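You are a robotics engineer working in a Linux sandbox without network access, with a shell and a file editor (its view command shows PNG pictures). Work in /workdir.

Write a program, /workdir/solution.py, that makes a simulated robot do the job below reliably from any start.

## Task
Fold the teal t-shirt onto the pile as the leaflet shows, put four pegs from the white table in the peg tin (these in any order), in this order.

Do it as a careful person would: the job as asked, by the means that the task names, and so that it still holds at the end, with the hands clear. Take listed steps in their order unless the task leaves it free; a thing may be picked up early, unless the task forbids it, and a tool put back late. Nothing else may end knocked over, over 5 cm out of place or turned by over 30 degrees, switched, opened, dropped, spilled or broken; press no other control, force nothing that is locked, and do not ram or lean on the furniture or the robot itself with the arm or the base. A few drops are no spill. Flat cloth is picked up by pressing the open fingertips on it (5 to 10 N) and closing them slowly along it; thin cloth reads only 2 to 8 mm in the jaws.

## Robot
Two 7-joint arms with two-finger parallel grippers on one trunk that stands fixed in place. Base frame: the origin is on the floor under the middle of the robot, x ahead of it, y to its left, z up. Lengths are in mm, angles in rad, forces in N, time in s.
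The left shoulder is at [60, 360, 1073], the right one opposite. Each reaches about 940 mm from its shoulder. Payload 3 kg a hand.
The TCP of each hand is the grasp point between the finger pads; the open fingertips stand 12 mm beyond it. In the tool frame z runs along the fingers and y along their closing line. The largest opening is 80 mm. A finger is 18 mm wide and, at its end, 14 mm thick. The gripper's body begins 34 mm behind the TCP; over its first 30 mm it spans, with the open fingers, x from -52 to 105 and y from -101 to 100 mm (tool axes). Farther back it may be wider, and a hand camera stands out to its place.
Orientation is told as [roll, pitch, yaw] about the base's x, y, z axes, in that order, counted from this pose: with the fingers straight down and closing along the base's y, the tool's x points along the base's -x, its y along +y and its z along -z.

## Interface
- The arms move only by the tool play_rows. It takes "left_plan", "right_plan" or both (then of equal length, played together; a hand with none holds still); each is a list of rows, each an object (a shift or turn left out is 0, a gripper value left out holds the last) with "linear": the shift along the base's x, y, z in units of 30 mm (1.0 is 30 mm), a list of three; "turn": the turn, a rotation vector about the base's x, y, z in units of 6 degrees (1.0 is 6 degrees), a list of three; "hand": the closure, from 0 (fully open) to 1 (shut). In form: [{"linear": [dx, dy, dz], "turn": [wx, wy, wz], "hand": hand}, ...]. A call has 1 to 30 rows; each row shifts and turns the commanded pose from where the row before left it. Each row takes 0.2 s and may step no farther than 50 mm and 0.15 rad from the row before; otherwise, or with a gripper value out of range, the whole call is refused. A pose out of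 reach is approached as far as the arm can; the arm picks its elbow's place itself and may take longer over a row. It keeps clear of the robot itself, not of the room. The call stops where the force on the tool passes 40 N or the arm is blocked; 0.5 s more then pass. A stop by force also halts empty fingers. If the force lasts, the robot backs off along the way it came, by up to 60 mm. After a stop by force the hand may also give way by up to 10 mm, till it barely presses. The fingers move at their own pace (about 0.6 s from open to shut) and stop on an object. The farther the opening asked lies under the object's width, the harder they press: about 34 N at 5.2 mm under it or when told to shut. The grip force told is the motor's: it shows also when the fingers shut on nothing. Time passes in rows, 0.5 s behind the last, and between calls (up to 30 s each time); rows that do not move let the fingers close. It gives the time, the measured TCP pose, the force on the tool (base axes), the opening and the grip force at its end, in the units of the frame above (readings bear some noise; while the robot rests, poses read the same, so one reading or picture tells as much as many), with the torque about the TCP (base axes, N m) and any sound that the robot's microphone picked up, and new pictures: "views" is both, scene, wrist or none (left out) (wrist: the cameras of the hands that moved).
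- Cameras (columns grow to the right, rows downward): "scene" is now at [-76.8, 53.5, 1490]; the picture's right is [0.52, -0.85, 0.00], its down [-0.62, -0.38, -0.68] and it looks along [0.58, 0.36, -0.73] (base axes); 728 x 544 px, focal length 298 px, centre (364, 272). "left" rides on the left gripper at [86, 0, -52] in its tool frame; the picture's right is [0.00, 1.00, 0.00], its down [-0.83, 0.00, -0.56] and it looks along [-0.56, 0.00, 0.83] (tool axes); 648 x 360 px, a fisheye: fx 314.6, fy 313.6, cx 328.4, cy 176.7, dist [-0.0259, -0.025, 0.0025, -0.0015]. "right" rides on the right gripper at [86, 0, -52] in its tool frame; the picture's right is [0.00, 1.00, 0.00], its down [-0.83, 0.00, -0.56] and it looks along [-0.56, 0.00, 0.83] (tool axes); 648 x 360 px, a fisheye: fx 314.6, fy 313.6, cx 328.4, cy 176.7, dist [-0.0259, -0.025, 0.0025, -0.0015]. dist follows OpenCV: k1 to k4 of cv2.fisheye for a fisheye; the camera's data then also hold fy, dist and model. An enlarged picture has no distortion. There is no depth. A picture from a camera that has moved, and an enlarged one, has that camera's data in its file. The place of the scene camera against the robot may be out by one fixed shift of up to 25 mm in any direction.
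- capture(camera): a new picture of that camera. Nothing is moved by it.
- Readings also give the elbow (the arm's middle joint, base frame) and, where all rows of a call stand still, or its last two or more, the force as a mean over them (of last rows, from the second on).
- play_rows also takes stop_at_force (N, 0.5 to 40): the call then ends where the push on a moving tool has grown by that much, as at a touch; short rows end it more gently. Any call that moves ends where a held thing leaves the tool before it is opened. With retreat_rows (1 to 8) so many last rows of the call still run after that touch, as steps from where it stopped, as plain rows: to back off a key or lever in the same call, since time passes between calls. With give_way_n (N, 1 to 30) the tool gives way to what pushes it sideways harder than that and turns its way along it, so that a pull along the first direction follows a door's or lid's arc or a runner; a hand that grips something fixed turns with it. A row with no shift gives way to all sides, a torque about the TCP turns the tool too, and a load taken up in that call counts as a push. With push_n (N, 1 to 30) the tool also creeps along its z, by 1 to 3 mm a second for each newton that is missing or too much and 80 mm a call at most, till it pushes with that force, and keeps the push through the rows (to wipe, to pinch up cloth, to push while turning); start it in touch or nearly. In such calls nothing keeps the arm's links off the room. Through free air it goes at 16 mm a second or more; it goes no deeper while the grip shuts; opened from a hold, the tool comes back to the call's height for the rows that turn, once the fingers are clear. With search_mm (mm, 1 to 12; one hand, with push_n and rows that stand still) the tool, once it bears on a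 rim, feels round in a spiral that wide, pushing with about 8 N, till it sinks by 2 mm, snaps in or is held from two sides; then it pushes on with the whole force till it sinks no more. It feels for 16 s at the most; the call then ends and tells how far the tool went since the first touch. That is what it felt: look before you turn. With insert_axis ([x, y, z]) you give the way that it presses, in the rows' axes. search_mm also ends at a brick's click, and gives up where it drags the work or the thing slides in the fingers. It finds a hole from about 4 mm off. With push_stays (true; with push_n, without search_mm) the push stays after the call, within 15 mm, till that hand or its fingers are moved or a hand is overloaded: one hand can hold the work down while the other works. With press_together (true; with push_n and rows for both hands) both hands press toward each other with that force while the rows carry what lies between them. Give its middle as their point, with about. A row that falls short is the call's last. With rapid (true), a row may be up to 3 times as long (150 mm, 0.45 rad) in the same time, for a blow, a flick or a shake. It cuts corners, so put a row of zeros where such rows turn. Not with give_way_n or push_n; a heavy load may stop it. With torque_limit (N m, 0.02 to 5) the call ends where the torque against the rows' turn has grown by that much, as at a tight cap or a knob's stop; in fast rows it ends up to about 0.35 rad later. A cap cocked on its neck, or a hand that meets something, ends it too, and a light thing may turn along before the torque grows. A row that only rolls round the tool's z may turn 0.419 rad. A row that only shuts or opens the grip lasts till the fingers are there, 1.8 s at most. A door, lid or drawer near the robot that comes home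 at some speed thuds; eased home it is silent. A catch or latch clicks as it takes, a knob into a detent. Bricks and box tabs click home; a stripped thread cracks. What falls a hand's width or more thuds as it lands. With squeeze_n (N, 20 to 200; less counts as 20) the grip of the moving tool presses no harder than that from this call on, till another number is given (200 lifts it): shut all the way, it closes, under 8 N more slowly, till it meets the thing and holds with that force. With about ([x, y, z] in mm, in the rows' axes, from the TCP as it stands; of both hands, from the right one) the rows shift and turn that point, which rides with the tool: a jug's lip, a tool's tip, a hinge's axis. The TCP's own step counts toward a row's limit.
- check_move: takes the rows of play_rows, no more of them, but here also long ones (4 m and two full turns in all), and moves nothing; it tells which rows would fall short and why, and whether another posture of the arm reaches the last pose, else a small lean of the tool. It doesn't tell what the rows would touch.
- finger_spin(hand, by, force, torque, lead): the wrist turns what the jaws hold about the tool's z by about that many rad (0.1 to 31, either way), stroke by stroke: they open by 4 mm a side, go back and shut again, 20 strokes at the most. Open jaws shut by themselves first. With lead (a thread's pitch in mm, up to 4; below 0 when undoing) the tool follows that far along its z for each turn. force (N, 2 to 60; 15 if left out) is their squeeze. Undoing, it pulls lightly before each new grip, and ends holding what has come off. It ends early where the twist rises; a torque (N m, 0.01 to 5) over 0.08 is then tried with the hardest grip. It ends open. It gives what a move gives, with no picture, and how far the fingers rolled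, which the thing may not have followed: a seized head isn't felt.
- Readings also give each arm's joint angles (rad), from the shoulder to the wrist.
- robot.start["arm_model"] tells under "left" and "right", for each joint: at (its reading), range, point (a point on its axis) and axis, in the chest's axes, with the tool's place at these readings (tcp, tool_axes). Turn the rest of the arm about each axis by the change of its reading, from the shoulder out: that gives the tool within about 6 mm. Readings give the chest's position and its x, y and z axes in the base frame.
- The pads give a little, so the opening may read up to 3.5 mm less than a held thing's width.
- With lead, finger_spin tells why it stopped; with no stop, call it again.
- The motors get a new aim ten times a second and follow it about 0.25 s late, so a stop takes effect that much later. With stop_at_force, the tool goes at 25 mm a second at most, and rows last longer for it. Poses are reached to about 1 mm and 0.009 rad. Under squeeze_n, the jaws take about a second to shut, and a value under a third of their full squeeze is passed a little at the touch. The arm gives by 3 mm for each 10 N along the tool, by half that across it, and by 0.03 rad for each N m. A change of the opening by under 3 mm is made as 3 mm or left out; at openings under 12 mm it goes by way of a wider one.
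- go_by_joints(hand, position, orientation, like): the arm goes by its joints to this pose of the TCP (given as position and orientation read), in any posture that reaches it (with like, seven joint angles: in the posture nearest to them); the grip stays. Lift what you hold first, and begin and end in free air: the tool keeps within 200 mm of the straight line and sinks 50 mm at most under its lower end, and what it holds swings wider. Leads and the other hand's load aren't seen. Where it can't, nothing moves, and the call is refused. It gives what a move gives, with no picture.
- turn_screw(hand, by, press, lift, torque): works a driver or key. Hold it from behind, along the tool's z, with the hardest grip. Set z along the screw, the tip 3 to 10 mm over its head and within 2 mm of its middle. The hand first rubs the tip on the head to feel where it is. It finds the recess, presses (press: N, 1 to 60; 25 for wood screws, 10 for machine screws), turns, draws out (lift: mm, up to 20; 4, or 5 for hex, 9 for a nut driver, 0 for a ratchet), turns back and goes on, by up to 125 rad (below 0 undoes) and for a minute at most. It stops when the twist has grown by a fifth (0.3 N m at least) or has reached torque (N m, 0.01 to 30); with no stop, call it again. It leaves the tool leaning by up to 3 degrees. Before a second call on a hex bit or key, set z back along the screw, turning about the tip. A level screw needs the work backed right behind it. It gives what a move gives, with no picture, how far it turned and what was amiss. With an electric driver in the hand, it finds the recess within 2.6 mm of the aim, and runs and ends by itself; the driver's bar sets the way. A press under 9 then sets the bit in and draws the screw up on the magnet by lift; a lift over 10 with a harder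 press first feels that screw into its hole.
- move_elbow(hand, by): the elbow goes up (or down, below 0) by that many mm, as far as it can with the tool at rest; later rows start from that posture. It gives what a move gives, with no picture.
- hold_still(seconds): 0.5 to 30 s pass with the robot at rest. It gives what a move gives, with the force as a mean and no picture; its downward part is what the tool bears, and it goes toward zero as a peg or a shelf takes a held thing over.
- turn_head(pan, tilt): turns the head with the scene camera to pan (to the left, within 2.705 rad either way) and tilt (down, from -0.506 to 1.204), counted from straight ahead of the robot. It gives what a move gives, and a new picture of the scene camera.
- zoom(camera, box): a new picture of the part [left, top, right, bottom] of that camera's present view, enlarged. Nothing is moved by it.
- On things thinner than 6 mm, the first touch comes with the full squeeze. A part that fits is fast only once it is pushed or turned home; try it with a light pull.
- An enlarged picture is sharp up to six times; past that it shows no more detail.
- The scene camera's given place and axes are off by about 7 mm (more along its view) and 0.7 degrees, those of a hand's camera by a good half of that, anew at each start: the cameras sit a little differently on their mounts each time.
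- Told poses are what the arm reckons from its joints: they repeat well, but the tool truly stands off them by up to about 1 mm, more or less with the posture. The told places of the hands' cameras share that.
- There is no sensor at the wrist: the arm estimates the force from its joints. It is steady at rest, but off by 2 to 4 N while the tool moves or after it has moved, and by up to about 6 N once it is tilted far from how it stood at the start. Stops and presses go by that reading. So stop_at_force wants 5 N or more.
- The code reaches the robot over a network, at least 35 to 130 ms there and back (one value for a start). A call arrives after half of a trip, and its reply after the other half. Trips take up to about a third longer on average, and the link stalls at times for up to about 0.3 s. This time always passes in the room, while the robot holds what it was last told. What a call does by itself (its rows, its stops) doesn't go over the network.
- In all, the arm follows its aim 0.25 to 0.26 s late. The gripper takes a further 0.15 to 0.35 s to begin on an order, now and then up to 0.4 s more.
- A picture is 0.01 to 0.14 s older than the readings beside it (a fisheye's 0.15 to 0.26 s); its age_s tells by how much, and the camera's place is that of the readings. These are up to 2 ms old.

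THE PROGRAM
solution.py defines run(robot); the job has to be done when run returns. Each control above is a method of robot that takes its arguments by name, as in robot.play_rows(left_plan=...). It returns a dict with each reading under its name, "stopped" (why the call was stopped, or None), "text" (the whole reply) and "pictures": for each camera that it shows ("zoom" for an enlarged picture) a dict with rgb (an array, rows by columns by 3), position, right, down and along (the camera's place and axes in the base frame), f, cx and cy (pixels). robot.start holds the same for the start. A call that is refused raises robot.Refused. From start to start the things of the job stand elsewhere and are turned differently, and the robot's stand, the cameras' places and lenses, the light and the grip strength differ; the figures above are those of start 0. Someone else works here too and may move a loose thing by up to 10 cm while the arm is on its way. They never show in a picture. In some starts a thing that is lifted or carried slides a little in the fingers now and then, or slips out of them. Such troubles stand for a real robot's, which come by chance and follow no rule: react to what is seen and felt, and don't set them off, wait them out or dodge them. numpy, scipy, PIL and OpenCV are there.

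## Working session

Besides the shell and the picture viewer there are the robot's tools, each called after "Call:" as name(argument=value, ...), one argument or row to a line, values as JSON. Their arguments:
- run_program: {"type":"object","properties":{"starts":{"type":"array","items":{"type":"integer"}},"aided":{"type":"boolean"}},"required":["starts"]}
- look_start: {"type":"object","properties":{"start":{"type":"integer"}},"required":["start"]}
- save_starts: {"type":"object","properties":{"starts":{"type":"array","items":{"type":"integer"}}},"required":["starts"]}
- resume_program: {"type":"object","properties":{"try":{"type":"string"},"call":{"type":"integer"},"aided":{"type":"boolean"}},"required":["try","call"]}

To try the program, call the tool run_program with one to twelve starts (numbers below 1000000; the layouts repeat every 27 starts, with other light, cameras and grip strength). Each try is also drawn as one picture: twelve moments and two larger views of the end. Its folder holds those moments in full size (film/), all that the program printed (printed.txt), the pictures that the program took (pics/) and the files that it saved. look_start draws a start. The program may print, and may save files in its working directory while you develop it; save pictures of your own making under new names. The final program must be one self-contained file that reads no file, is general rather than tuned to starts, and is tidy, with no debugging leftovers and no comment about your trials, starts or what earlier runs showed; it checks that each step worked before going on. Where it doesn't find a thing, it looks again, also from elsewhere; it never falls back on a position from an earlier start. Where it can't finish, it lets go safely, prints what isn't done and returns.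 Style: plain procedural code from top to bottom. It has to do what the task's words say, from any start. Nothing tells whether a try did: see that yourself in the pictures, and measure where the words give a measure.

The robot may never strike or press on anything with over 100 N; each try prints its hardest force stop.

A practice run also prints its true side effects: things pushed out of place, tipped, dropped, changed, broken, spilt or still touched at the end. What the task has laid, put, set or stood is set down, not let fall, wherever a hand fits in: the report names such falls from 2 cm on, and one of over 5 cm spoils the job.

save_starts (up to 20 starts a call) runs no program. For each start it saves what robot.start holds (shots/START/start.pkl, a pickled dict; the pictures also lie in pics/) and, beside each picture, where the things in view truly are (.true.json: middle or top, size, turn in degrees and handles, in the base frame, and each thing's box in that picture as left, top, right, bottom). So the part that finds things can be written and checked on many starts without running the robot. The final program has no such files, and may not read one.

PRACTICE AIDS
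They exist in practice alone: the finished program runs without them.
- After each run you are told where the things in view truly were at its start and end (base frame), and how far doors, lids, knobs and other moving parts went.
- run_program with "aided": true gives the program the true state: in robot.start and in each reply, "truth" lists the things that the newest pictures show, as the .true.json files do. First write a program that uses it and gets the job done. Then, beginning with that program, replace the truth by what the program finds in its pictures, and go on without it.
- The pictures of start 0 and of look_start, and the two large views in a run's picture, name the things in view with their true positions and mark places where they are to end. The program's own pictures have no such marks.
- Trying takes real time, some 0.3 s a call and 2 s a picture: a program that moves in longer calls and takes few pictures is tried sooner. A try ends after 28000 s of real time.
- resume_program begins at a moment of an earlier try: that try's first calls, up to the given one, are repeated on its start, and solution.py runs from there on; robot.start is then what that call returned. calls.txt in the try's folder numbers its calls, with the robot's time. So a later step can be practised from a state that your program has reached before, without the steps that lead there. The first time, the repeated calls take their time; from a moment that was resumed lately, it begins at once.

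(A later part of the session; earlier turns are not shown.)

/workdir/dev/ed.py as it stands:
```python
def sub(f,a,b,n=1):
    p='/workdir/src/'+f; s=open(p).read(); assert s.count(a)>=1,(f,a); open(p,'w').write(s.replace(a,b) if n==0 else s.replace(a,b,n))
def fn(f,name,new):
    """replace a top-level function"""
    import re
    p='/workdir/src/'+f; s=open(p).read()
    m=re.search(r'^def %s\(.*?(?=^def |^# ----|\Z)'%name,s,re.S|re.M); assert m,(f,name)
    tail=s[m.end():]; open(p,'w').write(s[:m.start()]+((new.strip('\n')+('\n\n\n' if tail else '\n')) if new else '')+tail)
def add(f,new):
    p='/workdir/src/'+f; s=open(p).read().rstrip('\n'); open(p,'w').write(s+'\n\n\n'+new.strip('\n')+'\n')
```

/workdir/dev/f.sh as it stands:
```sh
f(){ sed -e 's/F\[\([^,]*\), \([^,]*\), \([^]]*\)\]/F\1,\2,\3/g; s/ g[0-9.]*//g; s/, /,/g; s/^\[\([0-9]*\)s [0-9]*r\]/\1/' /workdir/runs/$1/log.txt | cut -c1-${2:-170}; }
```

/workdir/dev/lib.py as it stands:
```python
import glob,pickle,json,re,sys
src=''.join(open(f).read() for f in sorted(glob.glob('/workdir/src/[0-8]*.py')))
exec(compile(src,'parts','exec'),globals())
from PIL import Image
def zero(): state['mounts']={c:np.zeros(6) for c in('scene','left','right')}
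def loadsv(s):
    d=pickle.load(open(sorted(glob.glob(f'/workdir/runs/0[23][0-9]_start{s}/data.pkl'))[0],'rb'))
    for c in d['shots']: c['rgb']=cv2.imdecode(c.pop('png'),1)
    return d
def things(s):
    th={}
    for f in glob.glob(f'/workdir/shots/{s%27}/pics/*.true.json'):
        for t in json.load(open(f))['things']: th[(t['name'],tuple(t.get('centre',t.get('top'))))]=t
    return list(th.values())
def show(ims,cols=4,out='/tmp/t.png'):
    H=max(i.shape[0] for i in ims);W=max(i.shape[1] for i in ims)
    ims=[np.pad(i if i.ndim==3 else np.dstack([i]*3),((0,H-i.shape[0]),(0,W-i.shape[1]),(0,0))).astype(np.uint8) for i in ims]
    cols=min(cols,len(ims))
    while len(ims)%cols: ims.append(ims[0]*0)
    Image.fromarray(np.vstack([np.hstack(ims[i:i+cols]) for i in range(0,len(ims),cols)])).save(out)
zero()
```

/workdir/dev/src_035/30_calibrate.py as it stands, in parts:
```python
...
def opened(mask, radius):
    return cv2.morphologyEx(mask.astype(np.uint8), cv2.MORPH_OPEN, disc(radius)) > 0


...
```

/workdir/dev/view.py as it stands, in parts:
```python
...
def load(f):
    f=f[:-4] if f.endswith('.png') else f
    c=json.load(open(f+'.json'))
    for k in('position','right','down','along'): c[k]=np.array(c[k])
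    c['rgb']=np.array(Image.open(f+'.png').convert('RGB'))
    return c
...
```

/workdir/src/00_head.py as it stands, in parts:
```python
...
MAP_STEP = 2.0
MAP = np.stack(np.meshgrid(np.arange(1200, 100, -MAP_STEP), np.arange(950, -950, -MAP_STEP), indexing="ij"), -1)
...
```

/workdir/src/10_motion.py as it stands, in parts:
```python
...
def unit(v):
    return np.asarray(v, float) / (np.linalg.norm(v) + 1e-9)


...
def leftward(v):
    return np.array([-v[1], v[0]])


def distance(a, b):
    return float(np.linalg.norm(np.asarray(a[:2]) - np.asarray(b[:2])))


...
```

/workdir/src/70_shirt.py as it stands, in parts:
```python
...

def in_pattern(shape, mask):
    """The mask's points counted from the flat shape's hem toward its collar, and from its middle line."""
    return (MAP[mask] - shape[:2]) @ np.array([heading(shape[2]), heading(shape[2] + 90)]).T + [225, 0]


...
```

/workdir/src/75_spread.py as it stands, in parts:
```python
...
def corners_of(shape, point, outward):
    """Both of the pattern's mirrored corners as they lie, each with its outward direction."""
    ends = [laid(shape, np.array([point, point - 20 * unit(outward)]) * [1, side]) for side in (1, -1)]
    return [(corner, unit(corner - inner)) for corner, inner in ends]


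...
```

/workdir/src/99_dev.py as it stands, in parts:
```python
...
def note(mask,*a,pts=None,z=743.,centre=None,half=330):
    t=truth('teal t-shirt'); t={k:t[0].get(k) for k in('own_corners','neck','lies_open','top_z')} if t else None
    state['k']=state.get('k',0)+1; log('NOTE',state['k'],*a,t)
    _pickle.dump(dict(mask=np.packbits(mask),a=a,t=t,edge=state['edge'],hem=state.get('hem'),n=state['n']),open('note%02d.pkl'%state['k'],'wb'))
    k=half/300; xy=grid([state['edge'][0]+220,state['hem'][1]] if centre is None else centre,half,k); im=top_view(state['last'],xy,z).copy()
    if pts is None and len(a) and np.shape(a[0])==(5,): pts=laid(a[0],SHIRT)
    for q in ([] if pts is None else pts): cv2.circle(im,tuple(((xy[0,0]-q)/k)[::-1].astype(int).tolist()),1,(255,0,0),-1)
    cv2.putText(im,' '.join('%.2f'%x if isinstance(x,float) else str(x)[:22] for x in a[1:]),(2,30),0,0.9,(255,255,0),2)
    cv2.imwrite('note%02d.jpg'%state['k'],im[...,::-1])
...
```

Call:
run_program(
  starts=[1,3,4,5,7,10,11,14,16,18,19,21],
  aided=true,
)

```text
start 1: the program ran to its end; ended at 436 s after 250 calls; force stops 0; side effects: none; picture: runs/037_start1/film.png
truly, at the start (base frame, mm): teal t-shirt middle [620.0, 13.0, 763.0], its own corners (two of the hem, then the upper outer ends) [[590.0, 12.0, 750.0], [579.0, -6.0, 741.0], [659.0, -44.0, 741.0], [537.0, 77.0, 741.0]], the middle of its top edge [673.0, 47.0, 742.0], 22% lying open; peg middle [526.0, 206.0, 748.0], turned -7.0 degrees; peg tin inside top [945.0, 468.0, 744.0], turned -127.0 degrees; peg middle [642.0, 486.0, 748.0], turned 3.0 degrees; peg middle [484.0, -655.0, 748.0], turned 176.0 degrees; peg middle [587.0, -147.0, 748.0], turned -152.0 degrees; folded yellow t-shirt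 middle [645.0, -339.0, 771.0], turned -101.0 degrees; folded red t-shirt middle [641.0, -351.0, 750.0], turned -103.0 degrees
truly, at the end (base frame, mm): teal t-shirt middle [582.0, -332.0, 793.0], its own corners (two of the hem, then the upper outer ends) [[644.0, -243.0, 755.0], [639.0, -427.0, 783.0], [622.0, -334.0, 796.0], [674.0, -265.0, 784.0]], the middle of its top edge [677.0, -373.0, 784.0], 32% lying open; peg middle [500.0, 450.0, 748.0], turned 12.0 degrees; peg tin inside top [945.0, 468.0, 744.0], turned -127.0 degrees; peg middle [519.0, 371.0, 748.0], turned 3.0 degrees; peg middle [484.0, -655.0, 748.0], turned 176.0 degrees; peg middle [642.0, 486.0, 748.0], turned 3.0 degrees

start 3: the program ran to its end; ended at 537 s after 303 calls; force stops 1, the hardest at 40 N; side effects: none; picture: runs/037_start3/film.png
truly, at the start (base frame, mm): teal t-shirt middle [702.0, -48.0, 763.0], its own corners (two of the hem, then the upper outer ends) [[673.0, -45.0, 751.0], [659.0, -62.0, 741.0], [734.0, -110.0, 741.0], [628.0, 26.0, 741.0]], the middle of its top edge [759.0, -21.0, 742.0], 22% lying open; peg middle [538.0, 247.0, 748.0], turned 112.0 degrees; peg tin inside top [855.0, 344.0, 744.0], turned 74.0 degrees; peg middle [496.0, -105.0, 748.0], turned -82.0 degrees; peg middle [599.0, -276.0, 748.0], turned 164.0 degrees; peg middle [641.0, 416.0, 748.0], turned -99.0 degrees; folded yellow t-shirt middle [640.0, -432.0, 771.0], turned -106.0 degrees; folded red t-shirt middle [635.0, -440.0, 750.0], turned -109.0 degrees; leaflet middle [999.0, -143.0, 873.0], turned -88.0 degrees
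truly, at the end (base frame, mm): teal t-shirt middle [629.0, -424.0, 794.0], its own corners (two of the hem, then the upper outer ends) [[750.0, -351.0, 744.0], [677.0, -518.0, 789.0], [670.0, -387.0, 791.0], [668.0, -457.0, 788.0]], the middle of its top edge [737.0, -474.0, 783.0], 31% lying open; peg middle [505.0, 449.0, 748.0], turned -169.0 degrees; peg tin inside top [855.0, 344.0, 744.0], turned 74.0 degrees; peg middle [525.0, 370.0, 748.0], turned 3.0 degrees; peg middle [504.0, 540.0, 748.0], turned -157.0 degrees; peg middle [641.0, 416.0, 748.0], turned -99.0 degrees; folded yellow t-shirt middle [642.0, -427.0, 771.0], turned -105.0 degrees

start 4: the program ran to its end; ended at 468 s after 262 calls; force stops 4, the hardest at 40 N; side effects: none; picture: runs/037_start4/film.png
truly, at the start (base frame, mm): teal t-shirt middle [570.0, -30.0, 763.0], its own corners (two of the hem, then the upper outer ends) [[540.0, -24.0, 751.0], [525.0, -39.0, 741.0], [594.0, -95.0, 741.0], [504.0, 52.0, 741.0]], the middle of its top edge [629.0, -10.0, 742.0], 22% lying open; peg middle [548.0, 400.0, 748.0], turned -118.0 degrees; peg tin inside top [717.0, 497.0, 744.0], turned 167.0 degrees; peg middle [441.0, -687.0, 748.0], turned -12.0 degrees; peg middle [453.0, -266.0, 748.0], turned -146.0 degrees; peg middle [504.0, 290.0, 748.0], turned 93.0 degrees; folded yellow t-shirt middle [620.0, -441.0, 771.0], turned -90.0 degrees; folded red t-shirt middle [619.0, -451.0, 750.0], turned -93.0 degrees; peg tin middle [717.0, 497.0, 762.0], turned 167.0 degrees
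truly, at the end (base frame, mm): teal t-shirt middle [592.0, -443.0, 797.0], its own corners (two of the hem, then the upper outer ends) [[708.0, -418.0, 800.0], [678.0, -498.0, 786.0], [642.0, -412.0, 799.0], [624.0, -496.0, 807.0]], the middle of its top edge [692.0, -436.0, 805.0], 26% lying open; peg middle [488.0, 460.0, 748.0], turned -166.0 degrees; peg tin inside top [717.0, 497.0, 744.0], turned 167.0 degrees; peg middle [463.0, 341.0, 748.0], turned -3.0 degrees; peg middle [548.0, 400.0, 748.0], turned -118.0 degrees; peg middle [441.0, -687.0, 748.0], turned -12.0 degrees; folded yellow t-shirt middle [607.0, -438.0, 771.0], turned -91.0 degrees; folded red t-shirt middle [605.0, -440.0, 750.0], turned -91.0 degrees

start 5: the program ran to its end; ended at 361 s after 238 calls; force stops 2, the hardest at 40 N; side effects: none; picture: runs/037_start5/film.png
truly, at the start (base frame, mm): teal t-shirt middle [587.0, 81.0, 764.0], its own corners (two of the hem, then the upper outer ends) [[557.0, 79.0, 751.0], [547.0, 61.0, 741.0], [629.0, 25.0, 741.0], [506.0, 142.0, 757.0]], the middle of its top edge [641.0, 117.0, 746.0], 22% lying open; peg middle [693.0, 130.0, 748.0], turned -152.0 degrees; peg tin inside top [870.0, 494.0, 744.0], turned 17.0 degrees; peg middle [555.0, -198.0, 748.0], turned -35.0 degrees; peg middle [495.0, 120.0, 748.0], turned 58.0 degrees; peg middle [449.0, -481.0, 748.0], turned 51.0 degrees; folded yellow t-shirt middle [677.0, -390.0, 771.0], turned -112.0 degrees; folded red t-shirt middle [671.0, -393.0, 750.0], turned -114.0 degrees
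truly, at the end (base frame, mm): teal t-shirt middle [579.0, 2.0, 746.0], its own corners (two of the hem, then the upper outer ends) [[800.0, 158.0, 756.0], [800.0, -108.0, 742.0], [449.0, -180.0, 761.0], [446.0, 152.0, 750.0]], the middle of its top edge [395.0, -22.0, 748.0], 81% lying open; peg middle [500.0, 441.0, 748.0], turned 9.0 degrees; peg tin inside top [870.0, 494.0, 744.0], turned 17.0 degrees; peg middle [512.0, 360.0, 748.0], turned -180.0 degrees; peg middle [479.0, -454.0, 748.0], turned -13.0 degrees; peg middle [477.0, -372.0, 748.0], turned 179.0 degrees

start 7: the program ran to its end; ended at 468 s after 275 calls; force stops 1, the hardest at 40 N; side effects: none; picture: runs/037_start7/film.png
truly, at the start (base frame, mm): teal t-shirt middle [654.0, 48.0, 763.0], its own corners (two of the hem, then the upper outer ends) [[625.0, 46.0, 751.0], [614.0, 27.0, 741.0], [695.0, -8.0, 741.0], [570.0, 109.0, 741.0]], the middle of its top edge [706.0, 84.0, 742.0], 22% lying open; peg middle [539.0, 265.0, 748.0], turned 53.0 degrees; peg tin inside top [826.0, 376.0, 744.0], turned 29.0 degrees; peg middle [510.0, -486.0, 748.0], turned -9.0 degrees; peg middle [642.0, 470.0, 748.0], turned -162.0 degrees; peg middle [450.0, -228.0, 748.0], turned 154.0 degrees; folded yellow t-shirt middle [665.0, -319.0, 771.0], turned -76.0 degrees; folded red t-shirt middle [667.0, -321.0, 750.0], turned -78.0 degrees; leaflet middle [963.0, -13.0, 873.0], turned -82.0 degrees
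truly, at the end (base frame, mm): teal t-shirt middle [643.0, -308.0, 788.0], its own corners (two of the hem, then the upper outer ends) [[707.0, -200.0, 777.0], [768.0, -353.0, 793.0], [671.0, -279.0, 791.0], [696.0, -267.0, 792.0]], the middle of its top edge [744.0, -276.0, 785.0], 32% lying open; peg middle [498.0, 449.0, 748.0], turned 11.0 degrees; peg tin inside top [826.0, 376.0, 744.0], turned 29.0 degrees; peg middle [513.0, 370.0, 748.0], turned -179.0 degrees; peg middle [486.0, 539.0, 748.0], turned -157.0 degrees; peg middle [642.0, 470.0, 748.0], turned -162.0 degrees

start 10: the program ran to its end; ended at 497 s after 278 calls; force stops 3, the hardest at 40 N; side effects: none; picture: runs/037_start10/film.png
truly, at the start (base frame, mm): teal t-shirt middle [620.0, 13.0, 763.0], its own corners (two of the hem, then the upper outer ends) [[590.0, 12.0, 750.0], [579.0, -6.0, 741.0], [659.0, -44.0, 741.0], [537.0, 77.0, 741.0]], the middle of its top edge [673.0, 47.0, 742.0], 22% lying open; peg middle [498.0, -87.0, 748.0], turned 31.0 degrees; peg tin inside top [807.0, 218.0, 744.0], turned -4.0 degrees; peg middle [480.0, 295.0, 748.0], turned -29.0 degrees; peg middle [654.0, -150.0, 748.0], turned -174.0 degrees; peg middle [669.0, 159.0, 748.0], turned -167.0 degrees; folded yellow t-shirt middle [728.0, -390.0, 771.0], turned -95.0 degrees; folded red t-shirt middle [726.0, -403.0, 750.0], turned -97.0 degrees; peg tin middle [807.0, 218.0, 762.0], turned -4.0 degrees
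truly, at the end (base frame, mm): teal t-shirt middle [698.0, -393.0, 794.0], its own corners (two of the hem, then the upper outer ends) [[789.0, -280.0, 742.0], [755.0, -467.0, 787.0], [761.0, -367.0, 793.0], [746.0, -427.0, 802.0]], the middle of its top edge [806.0, -404.0, 782.0], 30% lying open; peg middle [497.0, 451.0, 748.0], turned -169.0 degrees; peg tin inside top [807.0, 218.0, 744.0], turned -4.0 degrees; peg middle [538.0, 375.0, 748.0], turned -180.0 degrees; peg middle [480.0, 537.0, 748.0], turned -156.0 degrees; peg middle [480.0, 295.0, 748.0], turned -29.0 degrees

start 11: the program ran to its end; ended at 461 s after 272 calls; force stops 1, the hardest at 40 N; side effects: none; picture: runs/037_start11/film.png
truly, at the start (base frame, mm): teal t-shirt middle [610.0, -9.0, 763.0], its own corners (two of the hem, then the upper outer ends) [[582.0, -19.0, 751.0], [576.0, -40.0, 741.0], [663.0, -54.0, 741.0], [513.0, 29.0, 741.0]], the middle of its top edge [652.0, 37.0, 742.0], 23% lying open; peg middle [763.0, -168.0, 748.0], turned 105.0 degrees; peg tin inside top [873.0, 356.0, 744.0], turned -145.0 degrees; peg middle [494.0, 436.0, 748.0], turned 81.0 degrees; peg middle [522.0, -263.0, 748.0], turned 162.0 degrees; peg middle [450.0, 269.0, 748.0], turned -116.0 degrees; leaflet middle [975.0, -73.0, 873.0], turned -81.0 degrees; folded yellow t-shirt middle [713.0, -487.0, 771.0], turned -63.0 degrees; peg tin middle [873.0, 356.0, 762.0], turned -145.0 degrees
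truly, at the end (base frame, mm): teal t-shirt middle [708.0, -500.0, 792.0], its own corners (two of the hem, then the upper outer ends) [[747.0, -392.0, 782.0], [810.0, -554.0, 797.0], [741.0, -502.0, 790.0], [749.0, -382.0, 770.0]], the middle of its top edge [819.0, -476.0, 783.0], 33% lying open; peg middle [591.0, 433.0, 748.0], turned 9.0 degrees; peg tin inside top [873.0, 356.0, 744.0], turned -145.0 degrees; peg middle [550.0, 352.0, 748.0], turned -1.0 degrees; peg middle [668.0, 521.0, 748.0], turned -165.0 degrees; peg middle [494.0, 436.0, 748.0], turned 81.0 degrees

start 14: the program ran to its end; ended at 428 s after 246 calls; force stops 3, the hardest at 40 N; side effects: none; picture: runs/037_start14/film.png
truly, at the start (base frame, mm): teal t-shirt middle [686.0, 42.0, 763.0], its own corners (two of the hem, then the upper outer ends) [[656.0, 38.0, 751.0], [647.0, 19.0, 741.0], [730.0, -12.0, 741.0], [598.0, 98.0, 741.0]], the middle of its top edge [736.0, 80.0, 742.0], 23% lying open; peg middle [483.0, -610.0, 748.0], turned -93.0 degrees; peg tin inside top [880.0, 602.0, 744.0], turned -88.0 degrees; peg middle [561.0, 358.0, 748.0], turned 149.0 degrees; peg middle [585.0, -426.0, 748.0], turned -21.0 degrees; peg middle [634.0, 528.0, 748.0], turned -64.0 degrees; folded yellow t-shirt middle [776.0, -316.0, 771.0], turned -89.0 degrees; folded red t-shirt middle [775.0, -324.0, 750.0], turned -91.0 degrees; leaflet middle [932.0, 94.0, 873.0], turned -92.0 degrees
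truly, at the end (base frame, mm): teal t-shirt middle [765.0, -312.0, 791.0], its own corners (two of the hem, then the upper outer ends) [[852.0, -211.0, 770.0], [839.0, -393.0, 786.0], [848.0, -346.0, 784.0], [821.0, -196.0, 741.0]], the middle of its top edge [869.0, -326.0, 783.0], 33% lying open; peg middle [502.0, 451.0, 748.0], turned -169.0 degrees; peg tin inside top [880.0, 602.0, 744.0], turned -88.0 degrees; peg middle [561.0, 358.0, 748.0], turned 149.0 degrees; peg middle [634.0, 528.0, 748.0], turned -64.0 degrees; peg middle [483.0, -610.0, 748.0], turned -93.0 degrees

start 16: the program ran to its end; ended at 373 s after 218 calls; force stops 0; side effects: none; picture: runs/037_start16/film.png
truly, at the start (base frame, mm): teal t-shirt middle [570.0, -31.0, 763.0], its own corners (two of the hem, then the upper outer ends) [[540.0, -27.0, 751.0], [526.0, -42.0, 741.0], [598.0, -94.0, 741.0], [500.0, 47.0, 741.0]], the middle of its top edge [628.0, -7.0, 742.0], 22% lying open; peg middle [638.0, -215.0, 748.0], turned 179.0 degrees; peg middle [536.0, -655.0, 748.0], turned 88.0 degrees; peg middle [592.0, 190.0, 748.0], turned -26.0 degrees; peg middle [583.0, 337.0, 748.0], turned -89.0 degrees; folded yellow t-shirt middle [667.0, -464.0, 771.0], turned -63.0 degrees; folded red t-shirt middle [669.0, -475.0, 750.0], turned -66.0 degrees; leaflet middle [915.0, -17.0, 873.0], turned -89.0 degrees
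truly, at the end (base frame, mm): teal t-shirt middle [554.0, 10.0, 741.0], its own corners (two of the hem, then the upper outer ends) [[732.0, -165.0, 752.0], [481.0, -231.0, 742.0], [355.0, 64.0, 656.0], [767.0, 155.0, 749.0]], the middle of its top edge [510.0, 192.0, 742.0], 86% lying open; peg middle [499.0, 450.0, 748.0], turned 11.0 degrees; peg tin inside top [910.0, 453.0, 744.0], turned 18.0 degrees; peg middle [499.0, 368.0, 748.0], turned -179.0 degrees; peg middle [618.0, 462.0, 748.0], turned -170.0 degrees; peg middle [583.0, 337.0, 748.0], turned -89.0 degrees

start 18: the program ran to its end; ended at 457 s after 267 calls; force stops 1, the hardest at 40 N; side effects: none; picture: runs/037_start18/film.png
truly, at the start (base frame, mm): teal t-shirt middle [667.0, 35.0, 763.0], its own corners (two of the hem, then the upper outer ends) [[637.0, 37.0, 751.0], [624.0, 20.0, 741.0], [700.0, -26.0, 741.0], [590.0, 107.0, 741.0]], the middle of its top edge [723.0, 64.0, 742.0], 22% lying open; peg middle [610.0, 158.0, 748.0], turned 4.0 degrees; peg tin inside top [777.0, 492.0, 744.0], turned -145.0 degrees; peg middle [681.0, -166.0, 748.0], turned -13.0 degrees; peg middle [463.0, 531.0, 748.0], turned -79.0 degrees; peg middle [636.0, -517.0, 748.0], turned -142.0 degrees; folded yellow t-shirt middle [736.0, -319.0, 771.0], turned -95.0 degrees; folded red t-shirt middle [734.0, -332.0, 750.0], turned -98.0 degrees
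truly, at the end (base frame, mm): teal t-shirt middle [723.0, -302.0, 791.0], its own corners (two of the hem, then the upper outer ends) [[787.0, -170.0, 742.0], [834.0, -387.0, 767.0], [751.0, -260.0, 797.0], [759.0, -316.0, 795.0]], the middle of its top edge [836.0, -286.0, 793.0], 32% lying open; peg middle [504.0, 427.0, 748.0], turned 11.0 degrees; peg tin inside top [777.0, 492.0, 744.0], turned -145.0 degrees; peg middle [481.0, -536.0, 748.0], turned -23.0 degrees; peg middle [463.0, 531.0, 748.0], turned -79.0 degrees; peg middle [636.0, -517.0, 748.0], turned -142.0 degrees

start 19: the program ran to its end; ended at 534 s after 286 calls; force stops 6, the hardest at 40 N; side effects: child pile was pushed out of place; picture: runs/037_start19/film.png
truly, at the start (base frame, mm): teal t-shirt middle [617.0, 45.0, 763.0], its own corners (two of the hem, then the upper outer ends) [[590.0, 32.0, 751.0], [588.0, 10.0, 741.0], [676.0, 9.0, 741.0], [515.0, 69.0, 741.0]], the middle of its top edge [652.0, 97.0, 742.0], 23% lying open; peg middle [507.0, -423.0, 748.0], turned -50.0 degrees; peg tin inside top [864.0, 603.0, 744.0], turned -126.0 degrees; peg middle [575.0, -510.0, 748.0], turned -128.0 degrees; peg middle [642.0, 319.0, 748.0], turned -103.0 degrees; peg middle [526.0, 577.0, 748.0], turned -66.0 degrees; folded yellow t-shirt middle [750.0, -284.0, 771.0], turned -120.0 degrees; folded red t-shirt middle [743.0, -286.0, 750.0], turned -123.0 degrees
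truly, at the end (base frame, mm): teal t-shirt middle [641.0, -263.0, 792.0], its own corners (two of the hem, then the upper outer ends) [[769.0, -178.0, 750.0], [707.0, -360.0, 797.0], [698.0, -287.0, 792.0], [700.0, -263.0, 787.0]], the middle of its top edge [741.0, -288.0, 783.0], 32% lying open; peg middle [502.0, 451.0, 748.0], turned 13.0 degrees; peg tin inside top [864.0, 603.0, 744.0], turned -126.0 degrees; peg middle [516.0, 370.0, 748.0], turned -179.0 degrees; peg middle [526.0, 577.0, 748.0], turned -66.0 degrees; peg middle [575.0, -510.0, 748.0], turned -128.0 degrees

start 21: the program ran to its end; ended at 505 s after 299 calls; force stops 1, the hardest at 40 N; side effects: none; picture: runs/037_start21/film.png
truly, at the start (base frame, mm): teal t-shirt middle [635.0, 18.0, 763.0], its own corners (two of the hem, then the upper outer ends) [[605.0, 17.0, 751.0], [594.0, -1.0, 741.0], [674.0, -39.0, 741.0], [552.0, 82.0, 741.0]], the middle of its top edge [688.0, 52.0, 742.0], 22% lying open; peg middle [453.0, -555.0, 748.0], turned 120.0 degrees; peg middle [680.0, -194.0, 748.0], turned 178.0 degrees; peg middle [558.0, 483.0, 748.0], turned 38.0 degrees; peg middle [680.0, 155.0, 748.0], turned 24.0 degrees; folded yellow t-shirt middle [597.0, -376.0, 771.0], turned -97.0 degrees; folded red t-shirt middle [595.0, -390.0, 750.0], turned -100.0 degrees
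truly, at the end (base frame, mm): teal t-shirt middle [569.0, -380.0, 794.0], its own corners (two of the hem, then the upper outer ends) [[679.0, -297.0, 752.0], [624.0, -487.0, 759.0], [625.0, -370.0, 801.0], [604.0, -399.0, 799.0]], the middle of its top edge [671.0, -401.0, 783.0], 31% lying open; peg middle [461.0, 439.0, 748.0], turned 10.0 degrees; peg tin inside top [912.0, 493.0, 744.0], turned -103.0 degrees; peg middle [490.0, 537.0, 748.0], turned 23.0 degrees; peg middle [549.0, 384.0, 748.0], turned 4.0 degrees; peg middle [558.0, 483.0, 748.0], turned 38.0 degrees; folded yellow t-shirt middle [583.0, -377.0, 771.0], turned -100.0 degrees
```

```bash
cd /workdir/dev; python3 notes.py '037_*' 165 '-11,None'; cd ..; for d in runs/037_*; do echo $d $(grep -h "stroke\|width\|turn " $d/log.txt | sed 's/^\[[^]]*\]//; s/, /,/g') $(grep -h "NOTE [0-9]* 0 " $d/log.txt | sed 's/.*NOTE [0-9]* 0//; s/{.own.*top_z//'); done
```

```text
runs/037_start1 {'stroke': 0,'hem': 12,'sleeve': (320,10),'speed': 22} width [180,184,186,186,184,184,180,180,180,182,182,179,178] turn False [-8, 25, -13, 14] 1.0 ': 827.0}
runs/037_start10 {'stroke': 1,'hem': 12,'sleeve': (335,0),'speed': 48} width [168,169,170,171,170,169,169,168,167,166,170,171,168] turn True [-9, 10, -4, -5] 1.0 ': 818.0}
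runs/037_start11 {'stroke': 0,'hem': 0,'sleeve': (320,10),'speed': 48} width [164,170,172,174,172,172,176,178,186,190,192,192,194] turn False [-18, 21, -3, 12] 1.0 ': 826.0}
runs/037_start14 {'stroke': 1,'hem': 0,'sleeve': (300,15),'speed': 48} width [164,170,174,180,184,188,188,186,182,184,184,182,179] turn False [-21, 17, 24, 8] 0.9 ': 816.0}
runs/037_start16 {'stroke': 0,'hem': 12,'sleeve': (335,0),'speed': 22}
runs/037_start18 {'stroke': 1,'hem': 12,'sleeve': (320,10),'speed': 22} width [186,190,194,194,194,192,192,188,184,180,180,175,170] turn True [-12, 8, -2, 6] 1.0 ': 824.0}
runs/037_start19 {'stroke': 0,'hem': 0,'sleeve': (300,15),'speed': 22} width [168,176,180,184,188,190,192,190,188,186,186,182,174] turn False [-24, 17, 1, 12] 1.0 ': 818.0}
runs/037_start21 {'stroke': 1,'hem': 0,'sleeve': (335,0),'speed': 22} width [172,176,176,176,178,178,178,178,176,176,182,186,184] turn False [-24, 13, 0, 10] 1.0 ': 817.0}
runs/037_start3 {'stroke': 1,'hem': 12,'sleeve': (300,15),'speed': 22} width [184,188,191,191,191,189,184,180,177,175,172,168,164] turn True [-16, 11, 3, -1] 1.0 ': 822.0}
runs/037_start4 {'stroke': 0,'hem': 0,'sleeve': (335,0),'speed': 22} width [146,152,154,160,162,166,166,168,168,174,176,178,178] turn False [-18, -6, 40, -3] 0.9 ': 820.0}
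runs/037_start5 {'stroke': 1,'hem': 0,'sleeve': (320,10),'speed': 22}
runs/037_start7 {'stroke': 0,'hem': 12,'sleeve': (300,15),'speed': 48} width [182,184,184,185,184,184,182,181,180,180,178,176,172] turn True [-18, 17, -4, 9] 1.0 ': 814.0}
```

View /tmp/t.png

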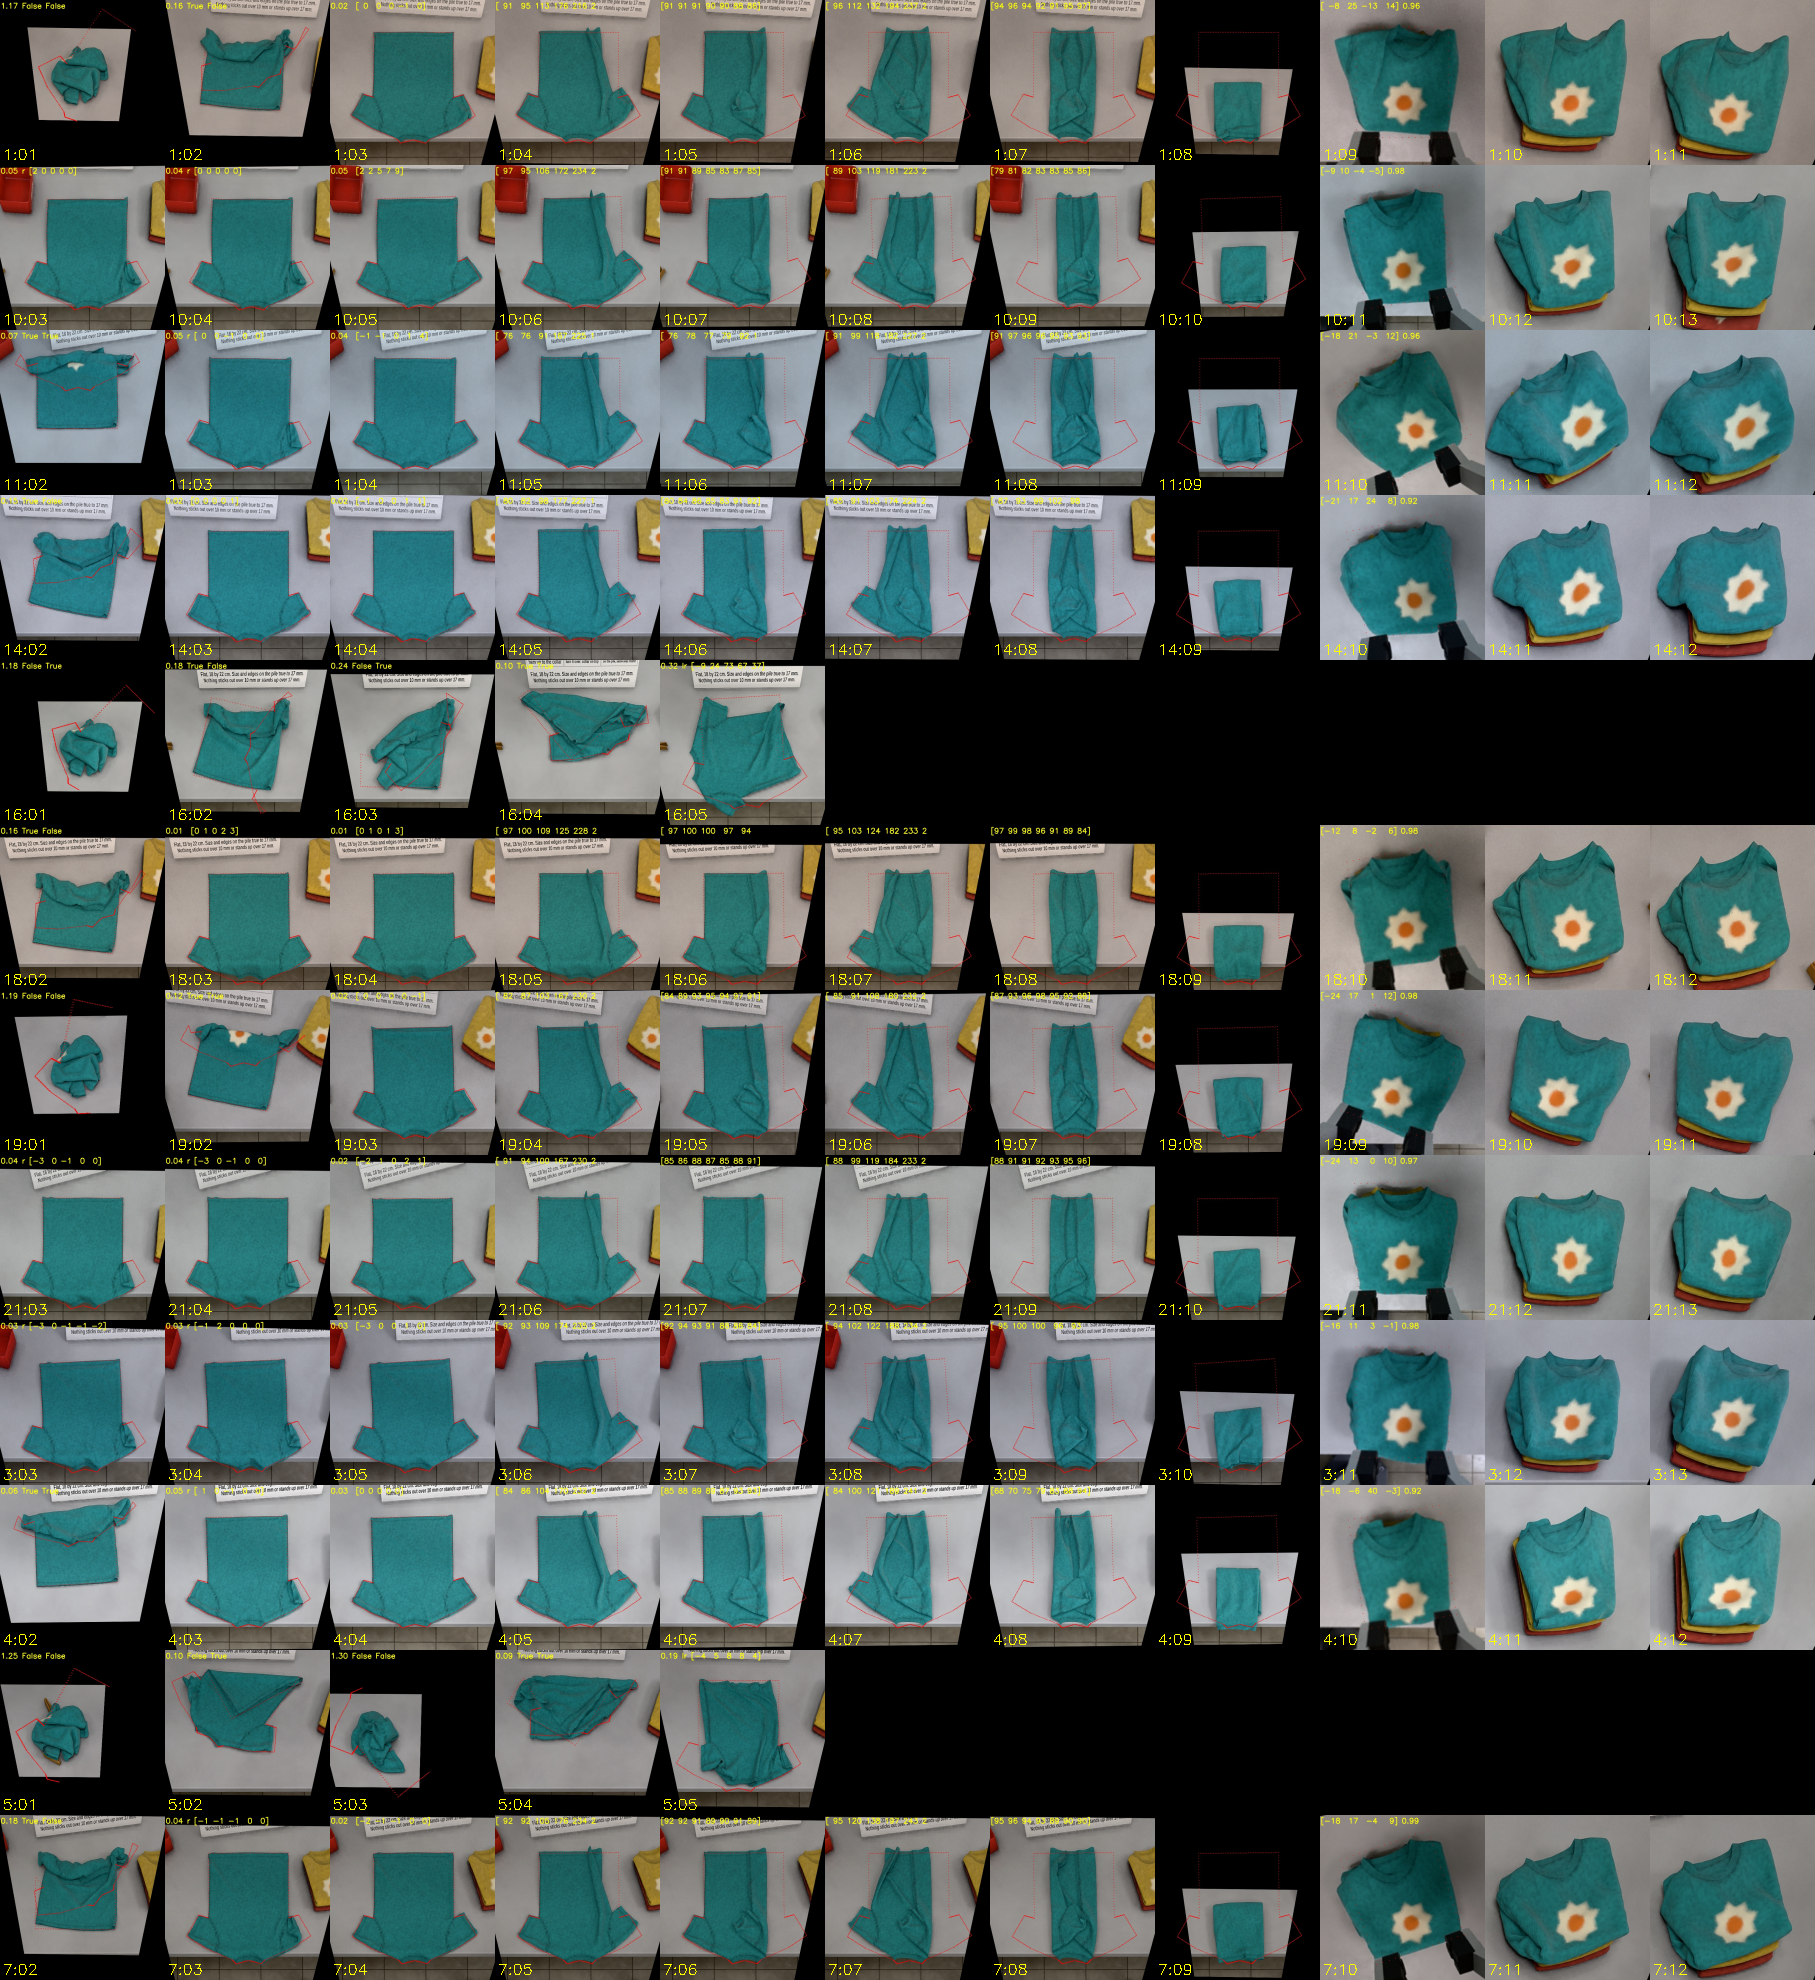

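```bash
cd /workdir/dev; python3 notes.py '037_start1,037_start10,037_start18,037_start3,037_start4,037_start21' 330 '-3,None' 6; cd ..; . dev/f.sh; f 037_start19 170 | sed -n '/DUMP laid/,$p' | grep -v "r .390,-[56]" | head -24
```

```text
445 DUMP laid.pkl 249
445 FULL {'middle': array([ 561.18396105,-280.93326725]),'angle': np.float64(-16.0),'misfit': np.float64(11.631875954722707)}
450 #251 r [426,-242,820,-16,19,-5] F0.9,0.0,1.6 o80.2 J[-0.7,0.2,0.9,2.7,-1.7,0.3,2.1] 
453 #252 r [426,-242,764,-16,19,-6] F1.9,-0.8,1.5 o80.2 J[-1.0,0.8,1.1,2.7,-2.0,0.8,2.1] 
455 #253 r [468,-244,766,-18,19,-6] F0.6,-0.9,1.8 o79.8 J[-1.0,0.8,1.1,2.6,-1.9,0.8,2.0] stopped in row 7 (right hand): the force on the tool passed its limit at 40 N (th
457 #254 r [455,-236,900,-18,0,0] F0.9,0.0,0.2 o80.2 J[-1.4,0.7,1.6,2.6,-1.0,0.9,1.3] 
460 POSTURE right [-2.3,1.2,2.1,2.4,-0.9,1.7,0.2]
465 PILE 0 [586.9,-278.0] -13.0 []
469 #258 r [450,-246,819,-13,20,-4] F1.0,0.4,2.2 o80.2 
472 #259 r [450,-246,764,-13,20,-5] F1.0,0.8,2.2 o80.2 J[-0.8,0.6,0.9,2.6,-2.0,0.6,2.1] 
474 #260 r [485,-248,767,-15,19,-6] F0.0,-1.5,1.7 o80.2 J[-0.8,0.6,0.9,2.5,-1.9,0.6,2.0] stopped in row 6 (right hand): the force on the tool passed its limit at 40 N (th
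476 #261 r [472,-240,900,-15,0,0] F0.9,-0.7,0.9 o80.2 J[-1.4,0.5,1.6,2.6,-0.8,0.7,1.1] 
479 POSTURE right [-2.4,1.1,2.1,2.4,-0.9,1.6,0.1]
484 PILE 0 [607.6,-275.5] -13.0 []
488 #265 r [470,-244,820,-13,20,-5] F1.8,0.2,2.0 o80.2 
491 #266 r [470,-244,764,-13,19,-4] F1.1,-0.4,1.9 o80.2 J[-0.6,0.6,0.7,2.5,-1.9,0.5,2.1] 
493 #267 r [504,-246,768,-15,19,-6] F0.9,-0.5,1.1 o80.2 J[-0.6,0.6,0.7,2.4,-1.8,0.5,2.0] stopped in row 7 (right hand): the force on the tool passed its limit at 40 N (th
495 #268 r [491,-238,900,-15,0,0] F0.7,0.0,0.8 o80.2 J[-1.3,0.3,1.5,2.5,-0.6,0.7,0.9] 
498 POSTURE right [-2.4,1.0,2.1,2.4,-0.8,1.5,0.1]
503 PILE 0 [626.3,-273.2] -12.0 []
507 #272 r [488,-244,820,-12,20,-4] F1.3,-0.6,2.6 o80.2 
510 #273 r [488,-244,764,-12,19,-4] F1.1,-1.1,2.4 o80.2 
511 #274 r [517,-247,766,-13,19,-5] F0.3,-0.2,2.5 o79.8 stopped in row 5 (right hand): the force on the tool passed its limit at 40 N (the readings are from after the
513 #275 r [503,-240,900,-13,0,0] F0.6,-0.8,1.3 o80.2 J[-0.9,0.1,1.1,2.5,-0.1,0.6,0.6] 
```

View /tmp/t.png

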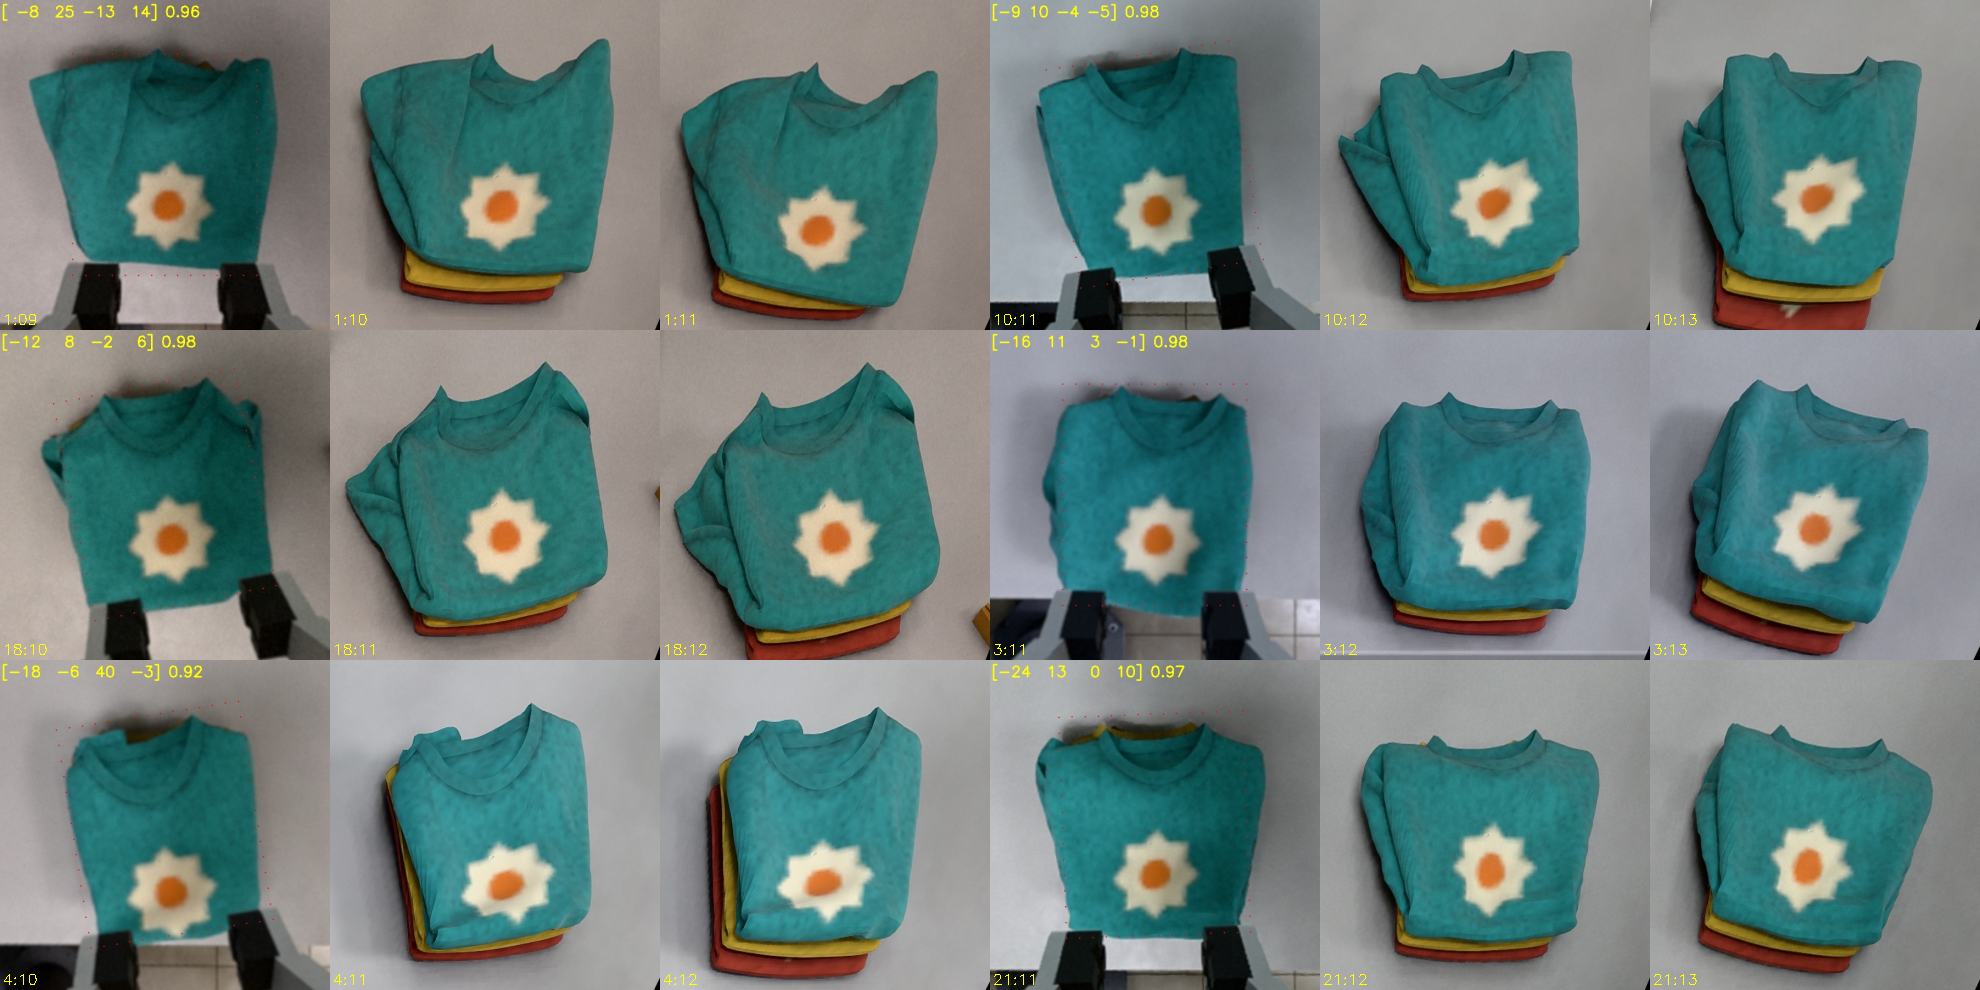

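```bash
cd /workdir/dev; python3 - <<'E'
from ed import *
sub('70_shirt.py','def in_pattern(','''def straight_hem(mask):
    """The corners, each with its outward direction, of the nearest straight edge that is like the hem."""
    outline = max(cv2.findContours(opened(mask, 3).astype(np.uint8), cv2.RETR_EXTERNAL, cv2.CHAIN_APPROX_NONE)[0], key=len)
    columns, rows = cv2.approxPolyDP(outline, 9 / MAP_STEP, True)[:, 0].T
    found = []
    for before, a, b, after in zip(*(np.roll(MAP[rows, columns], -i, axis=0) for i in range(4))):
        along, sides = unit(b - a), (before - a, after - b)
        square = all(np.linalg.norm(side) > 70 and unit(side) @ leftward(along) > 0.93 for side in sides)
        if square and 285 < distance(a, b) < 335:
            found.append([(a, unit(-along - leftward(along))), (b, unit(along - leftward(along)))])
    return min(found, key=lambda corners: corners[0][0][0] + corners[1][0][0], default=None)


def in_pattern(''')
E
cat > t_hem.py <<'E'
from lib import *
res={}
for f in sorted(glob.glob('/workdir/runs/03[2-9]_*/note*.pkl')+glob.glob('/workdir/runs/04*/note*.pkl')):
    d=pickle.load(open(f,'rb')); a=d['a']
    if not(len(a)==4 and isinstance(a[2],(bool,np.bool_)) and isinstance(a[3],(bool,np.bool_))) or not d['t']: continue
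    mask=np.unpackbits(d['mask'])[:MAP[...,0].size].reshape(MAP.shape[:2])>0
    C=np.array(d['t']['own_corners'])[:2,:2]
    def err(h): P=np.array([c[0] for c in h]); return min(np.linalg.norm(P-C,axis=1).max(),np.linalg.norm(P[::-1]-C,axis=1).max())
    h=straight_hem(mask); old=corners_of(a[0],np.array([0,160]),[-1,1]) if a[1]<0.25 and a[2] else None
    k=tuple('none' if x is None else 'ok' if err(x)<45 else 'BAD' for x in(h,old))
    res.setdefault(k,[]).append(f.split('runs/')[1][:-4].replace('_start',':').replace('/note','.'))
for k,v in res.items(): print(k,len(v),v if k not in(('ok','ok'),('none','none')) else '')
E
python3 t_hem.py; python3 -c "
import pickle;print(pickle.load(open('/workdir/shots/1/start.pkl','rb')).keys()) if 0 else None
import json,glob
for t in json.load(open(glob.glob('/workdir/shots/1/pics/*scene.true.json')[0]))['things']: print(t) if 'shirt' in t['name'] else None"
```

```text
('none', 'none') 86 
('ok', 'ok') 33 
('none', 'ok') 28 ['032:17.03', '032:19.02', '032:21.02', '032:24.02', '032:7.02', '033:1.02', '033:14.02', '033:16.03', '033:17.02', '033:17.03', '033:18.02', '033:19.02', '033:3.02', '034:10.02', '034:14.02', '034:17.02', '034:18.02', '034:19.02', '036:1.02', '036:14.02', '036:16.02', '036:18.02', '036:19.02', '037:1.02', '037:14.02', '037:16.04', '037:18.02', '037:7.02']
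('none', 'BAD') 6 ['034:17.03', '034:17.05', '034:5.02', '034:5.03', '037:16.02', '037:5.04']
('ok', 'none') 8 ['036:1.05', '036:1.09', '036:16.05', '036:16.09', '036:19.05', '036:21.09', '036:7.04', '036:7.08']
{'name': 'teal t-shirt', 'centre': [620.0, 13.0, 763.0], 'corners': [[730.0, 42.0, 741.0], [607.0, 132.0, 759.0], [510.0, 34.0, 751.0], [629.0, -93.0, 741.0]], 'top_z': 808.0, 'own_corners': [[590.0, 12.0, 750.0], [579.0, -6.0, 741.0], [659.0, -44.0, 741.0], [537.0, 77.0, 741.0]], 'lies_open': 0.22, 'neck': [673.0, 47.0, 742.0], 'box': [285, 246, 364, 307]}
{'name': 'folded yellow t-shirt', 'centre': [645.0, -339.0, 771.0], 'size': [189.0, 229.0, 21.0], 'yaw': -101.0, 'tilt': 0, 'foot_top_z': [761.0, 782.0], 'box': [413, 227, 480, 280]}
{'name': 'folded red t-shirt', 'centre': [641.0, -351.0, 750.0], 'size': [189.0, 229.0, 21.0], 'yaw': -103.0, 'tilt': 0, 'foot_top_z': [738.0, 762.0], 'box': [417, 260, 480, 287]}
```

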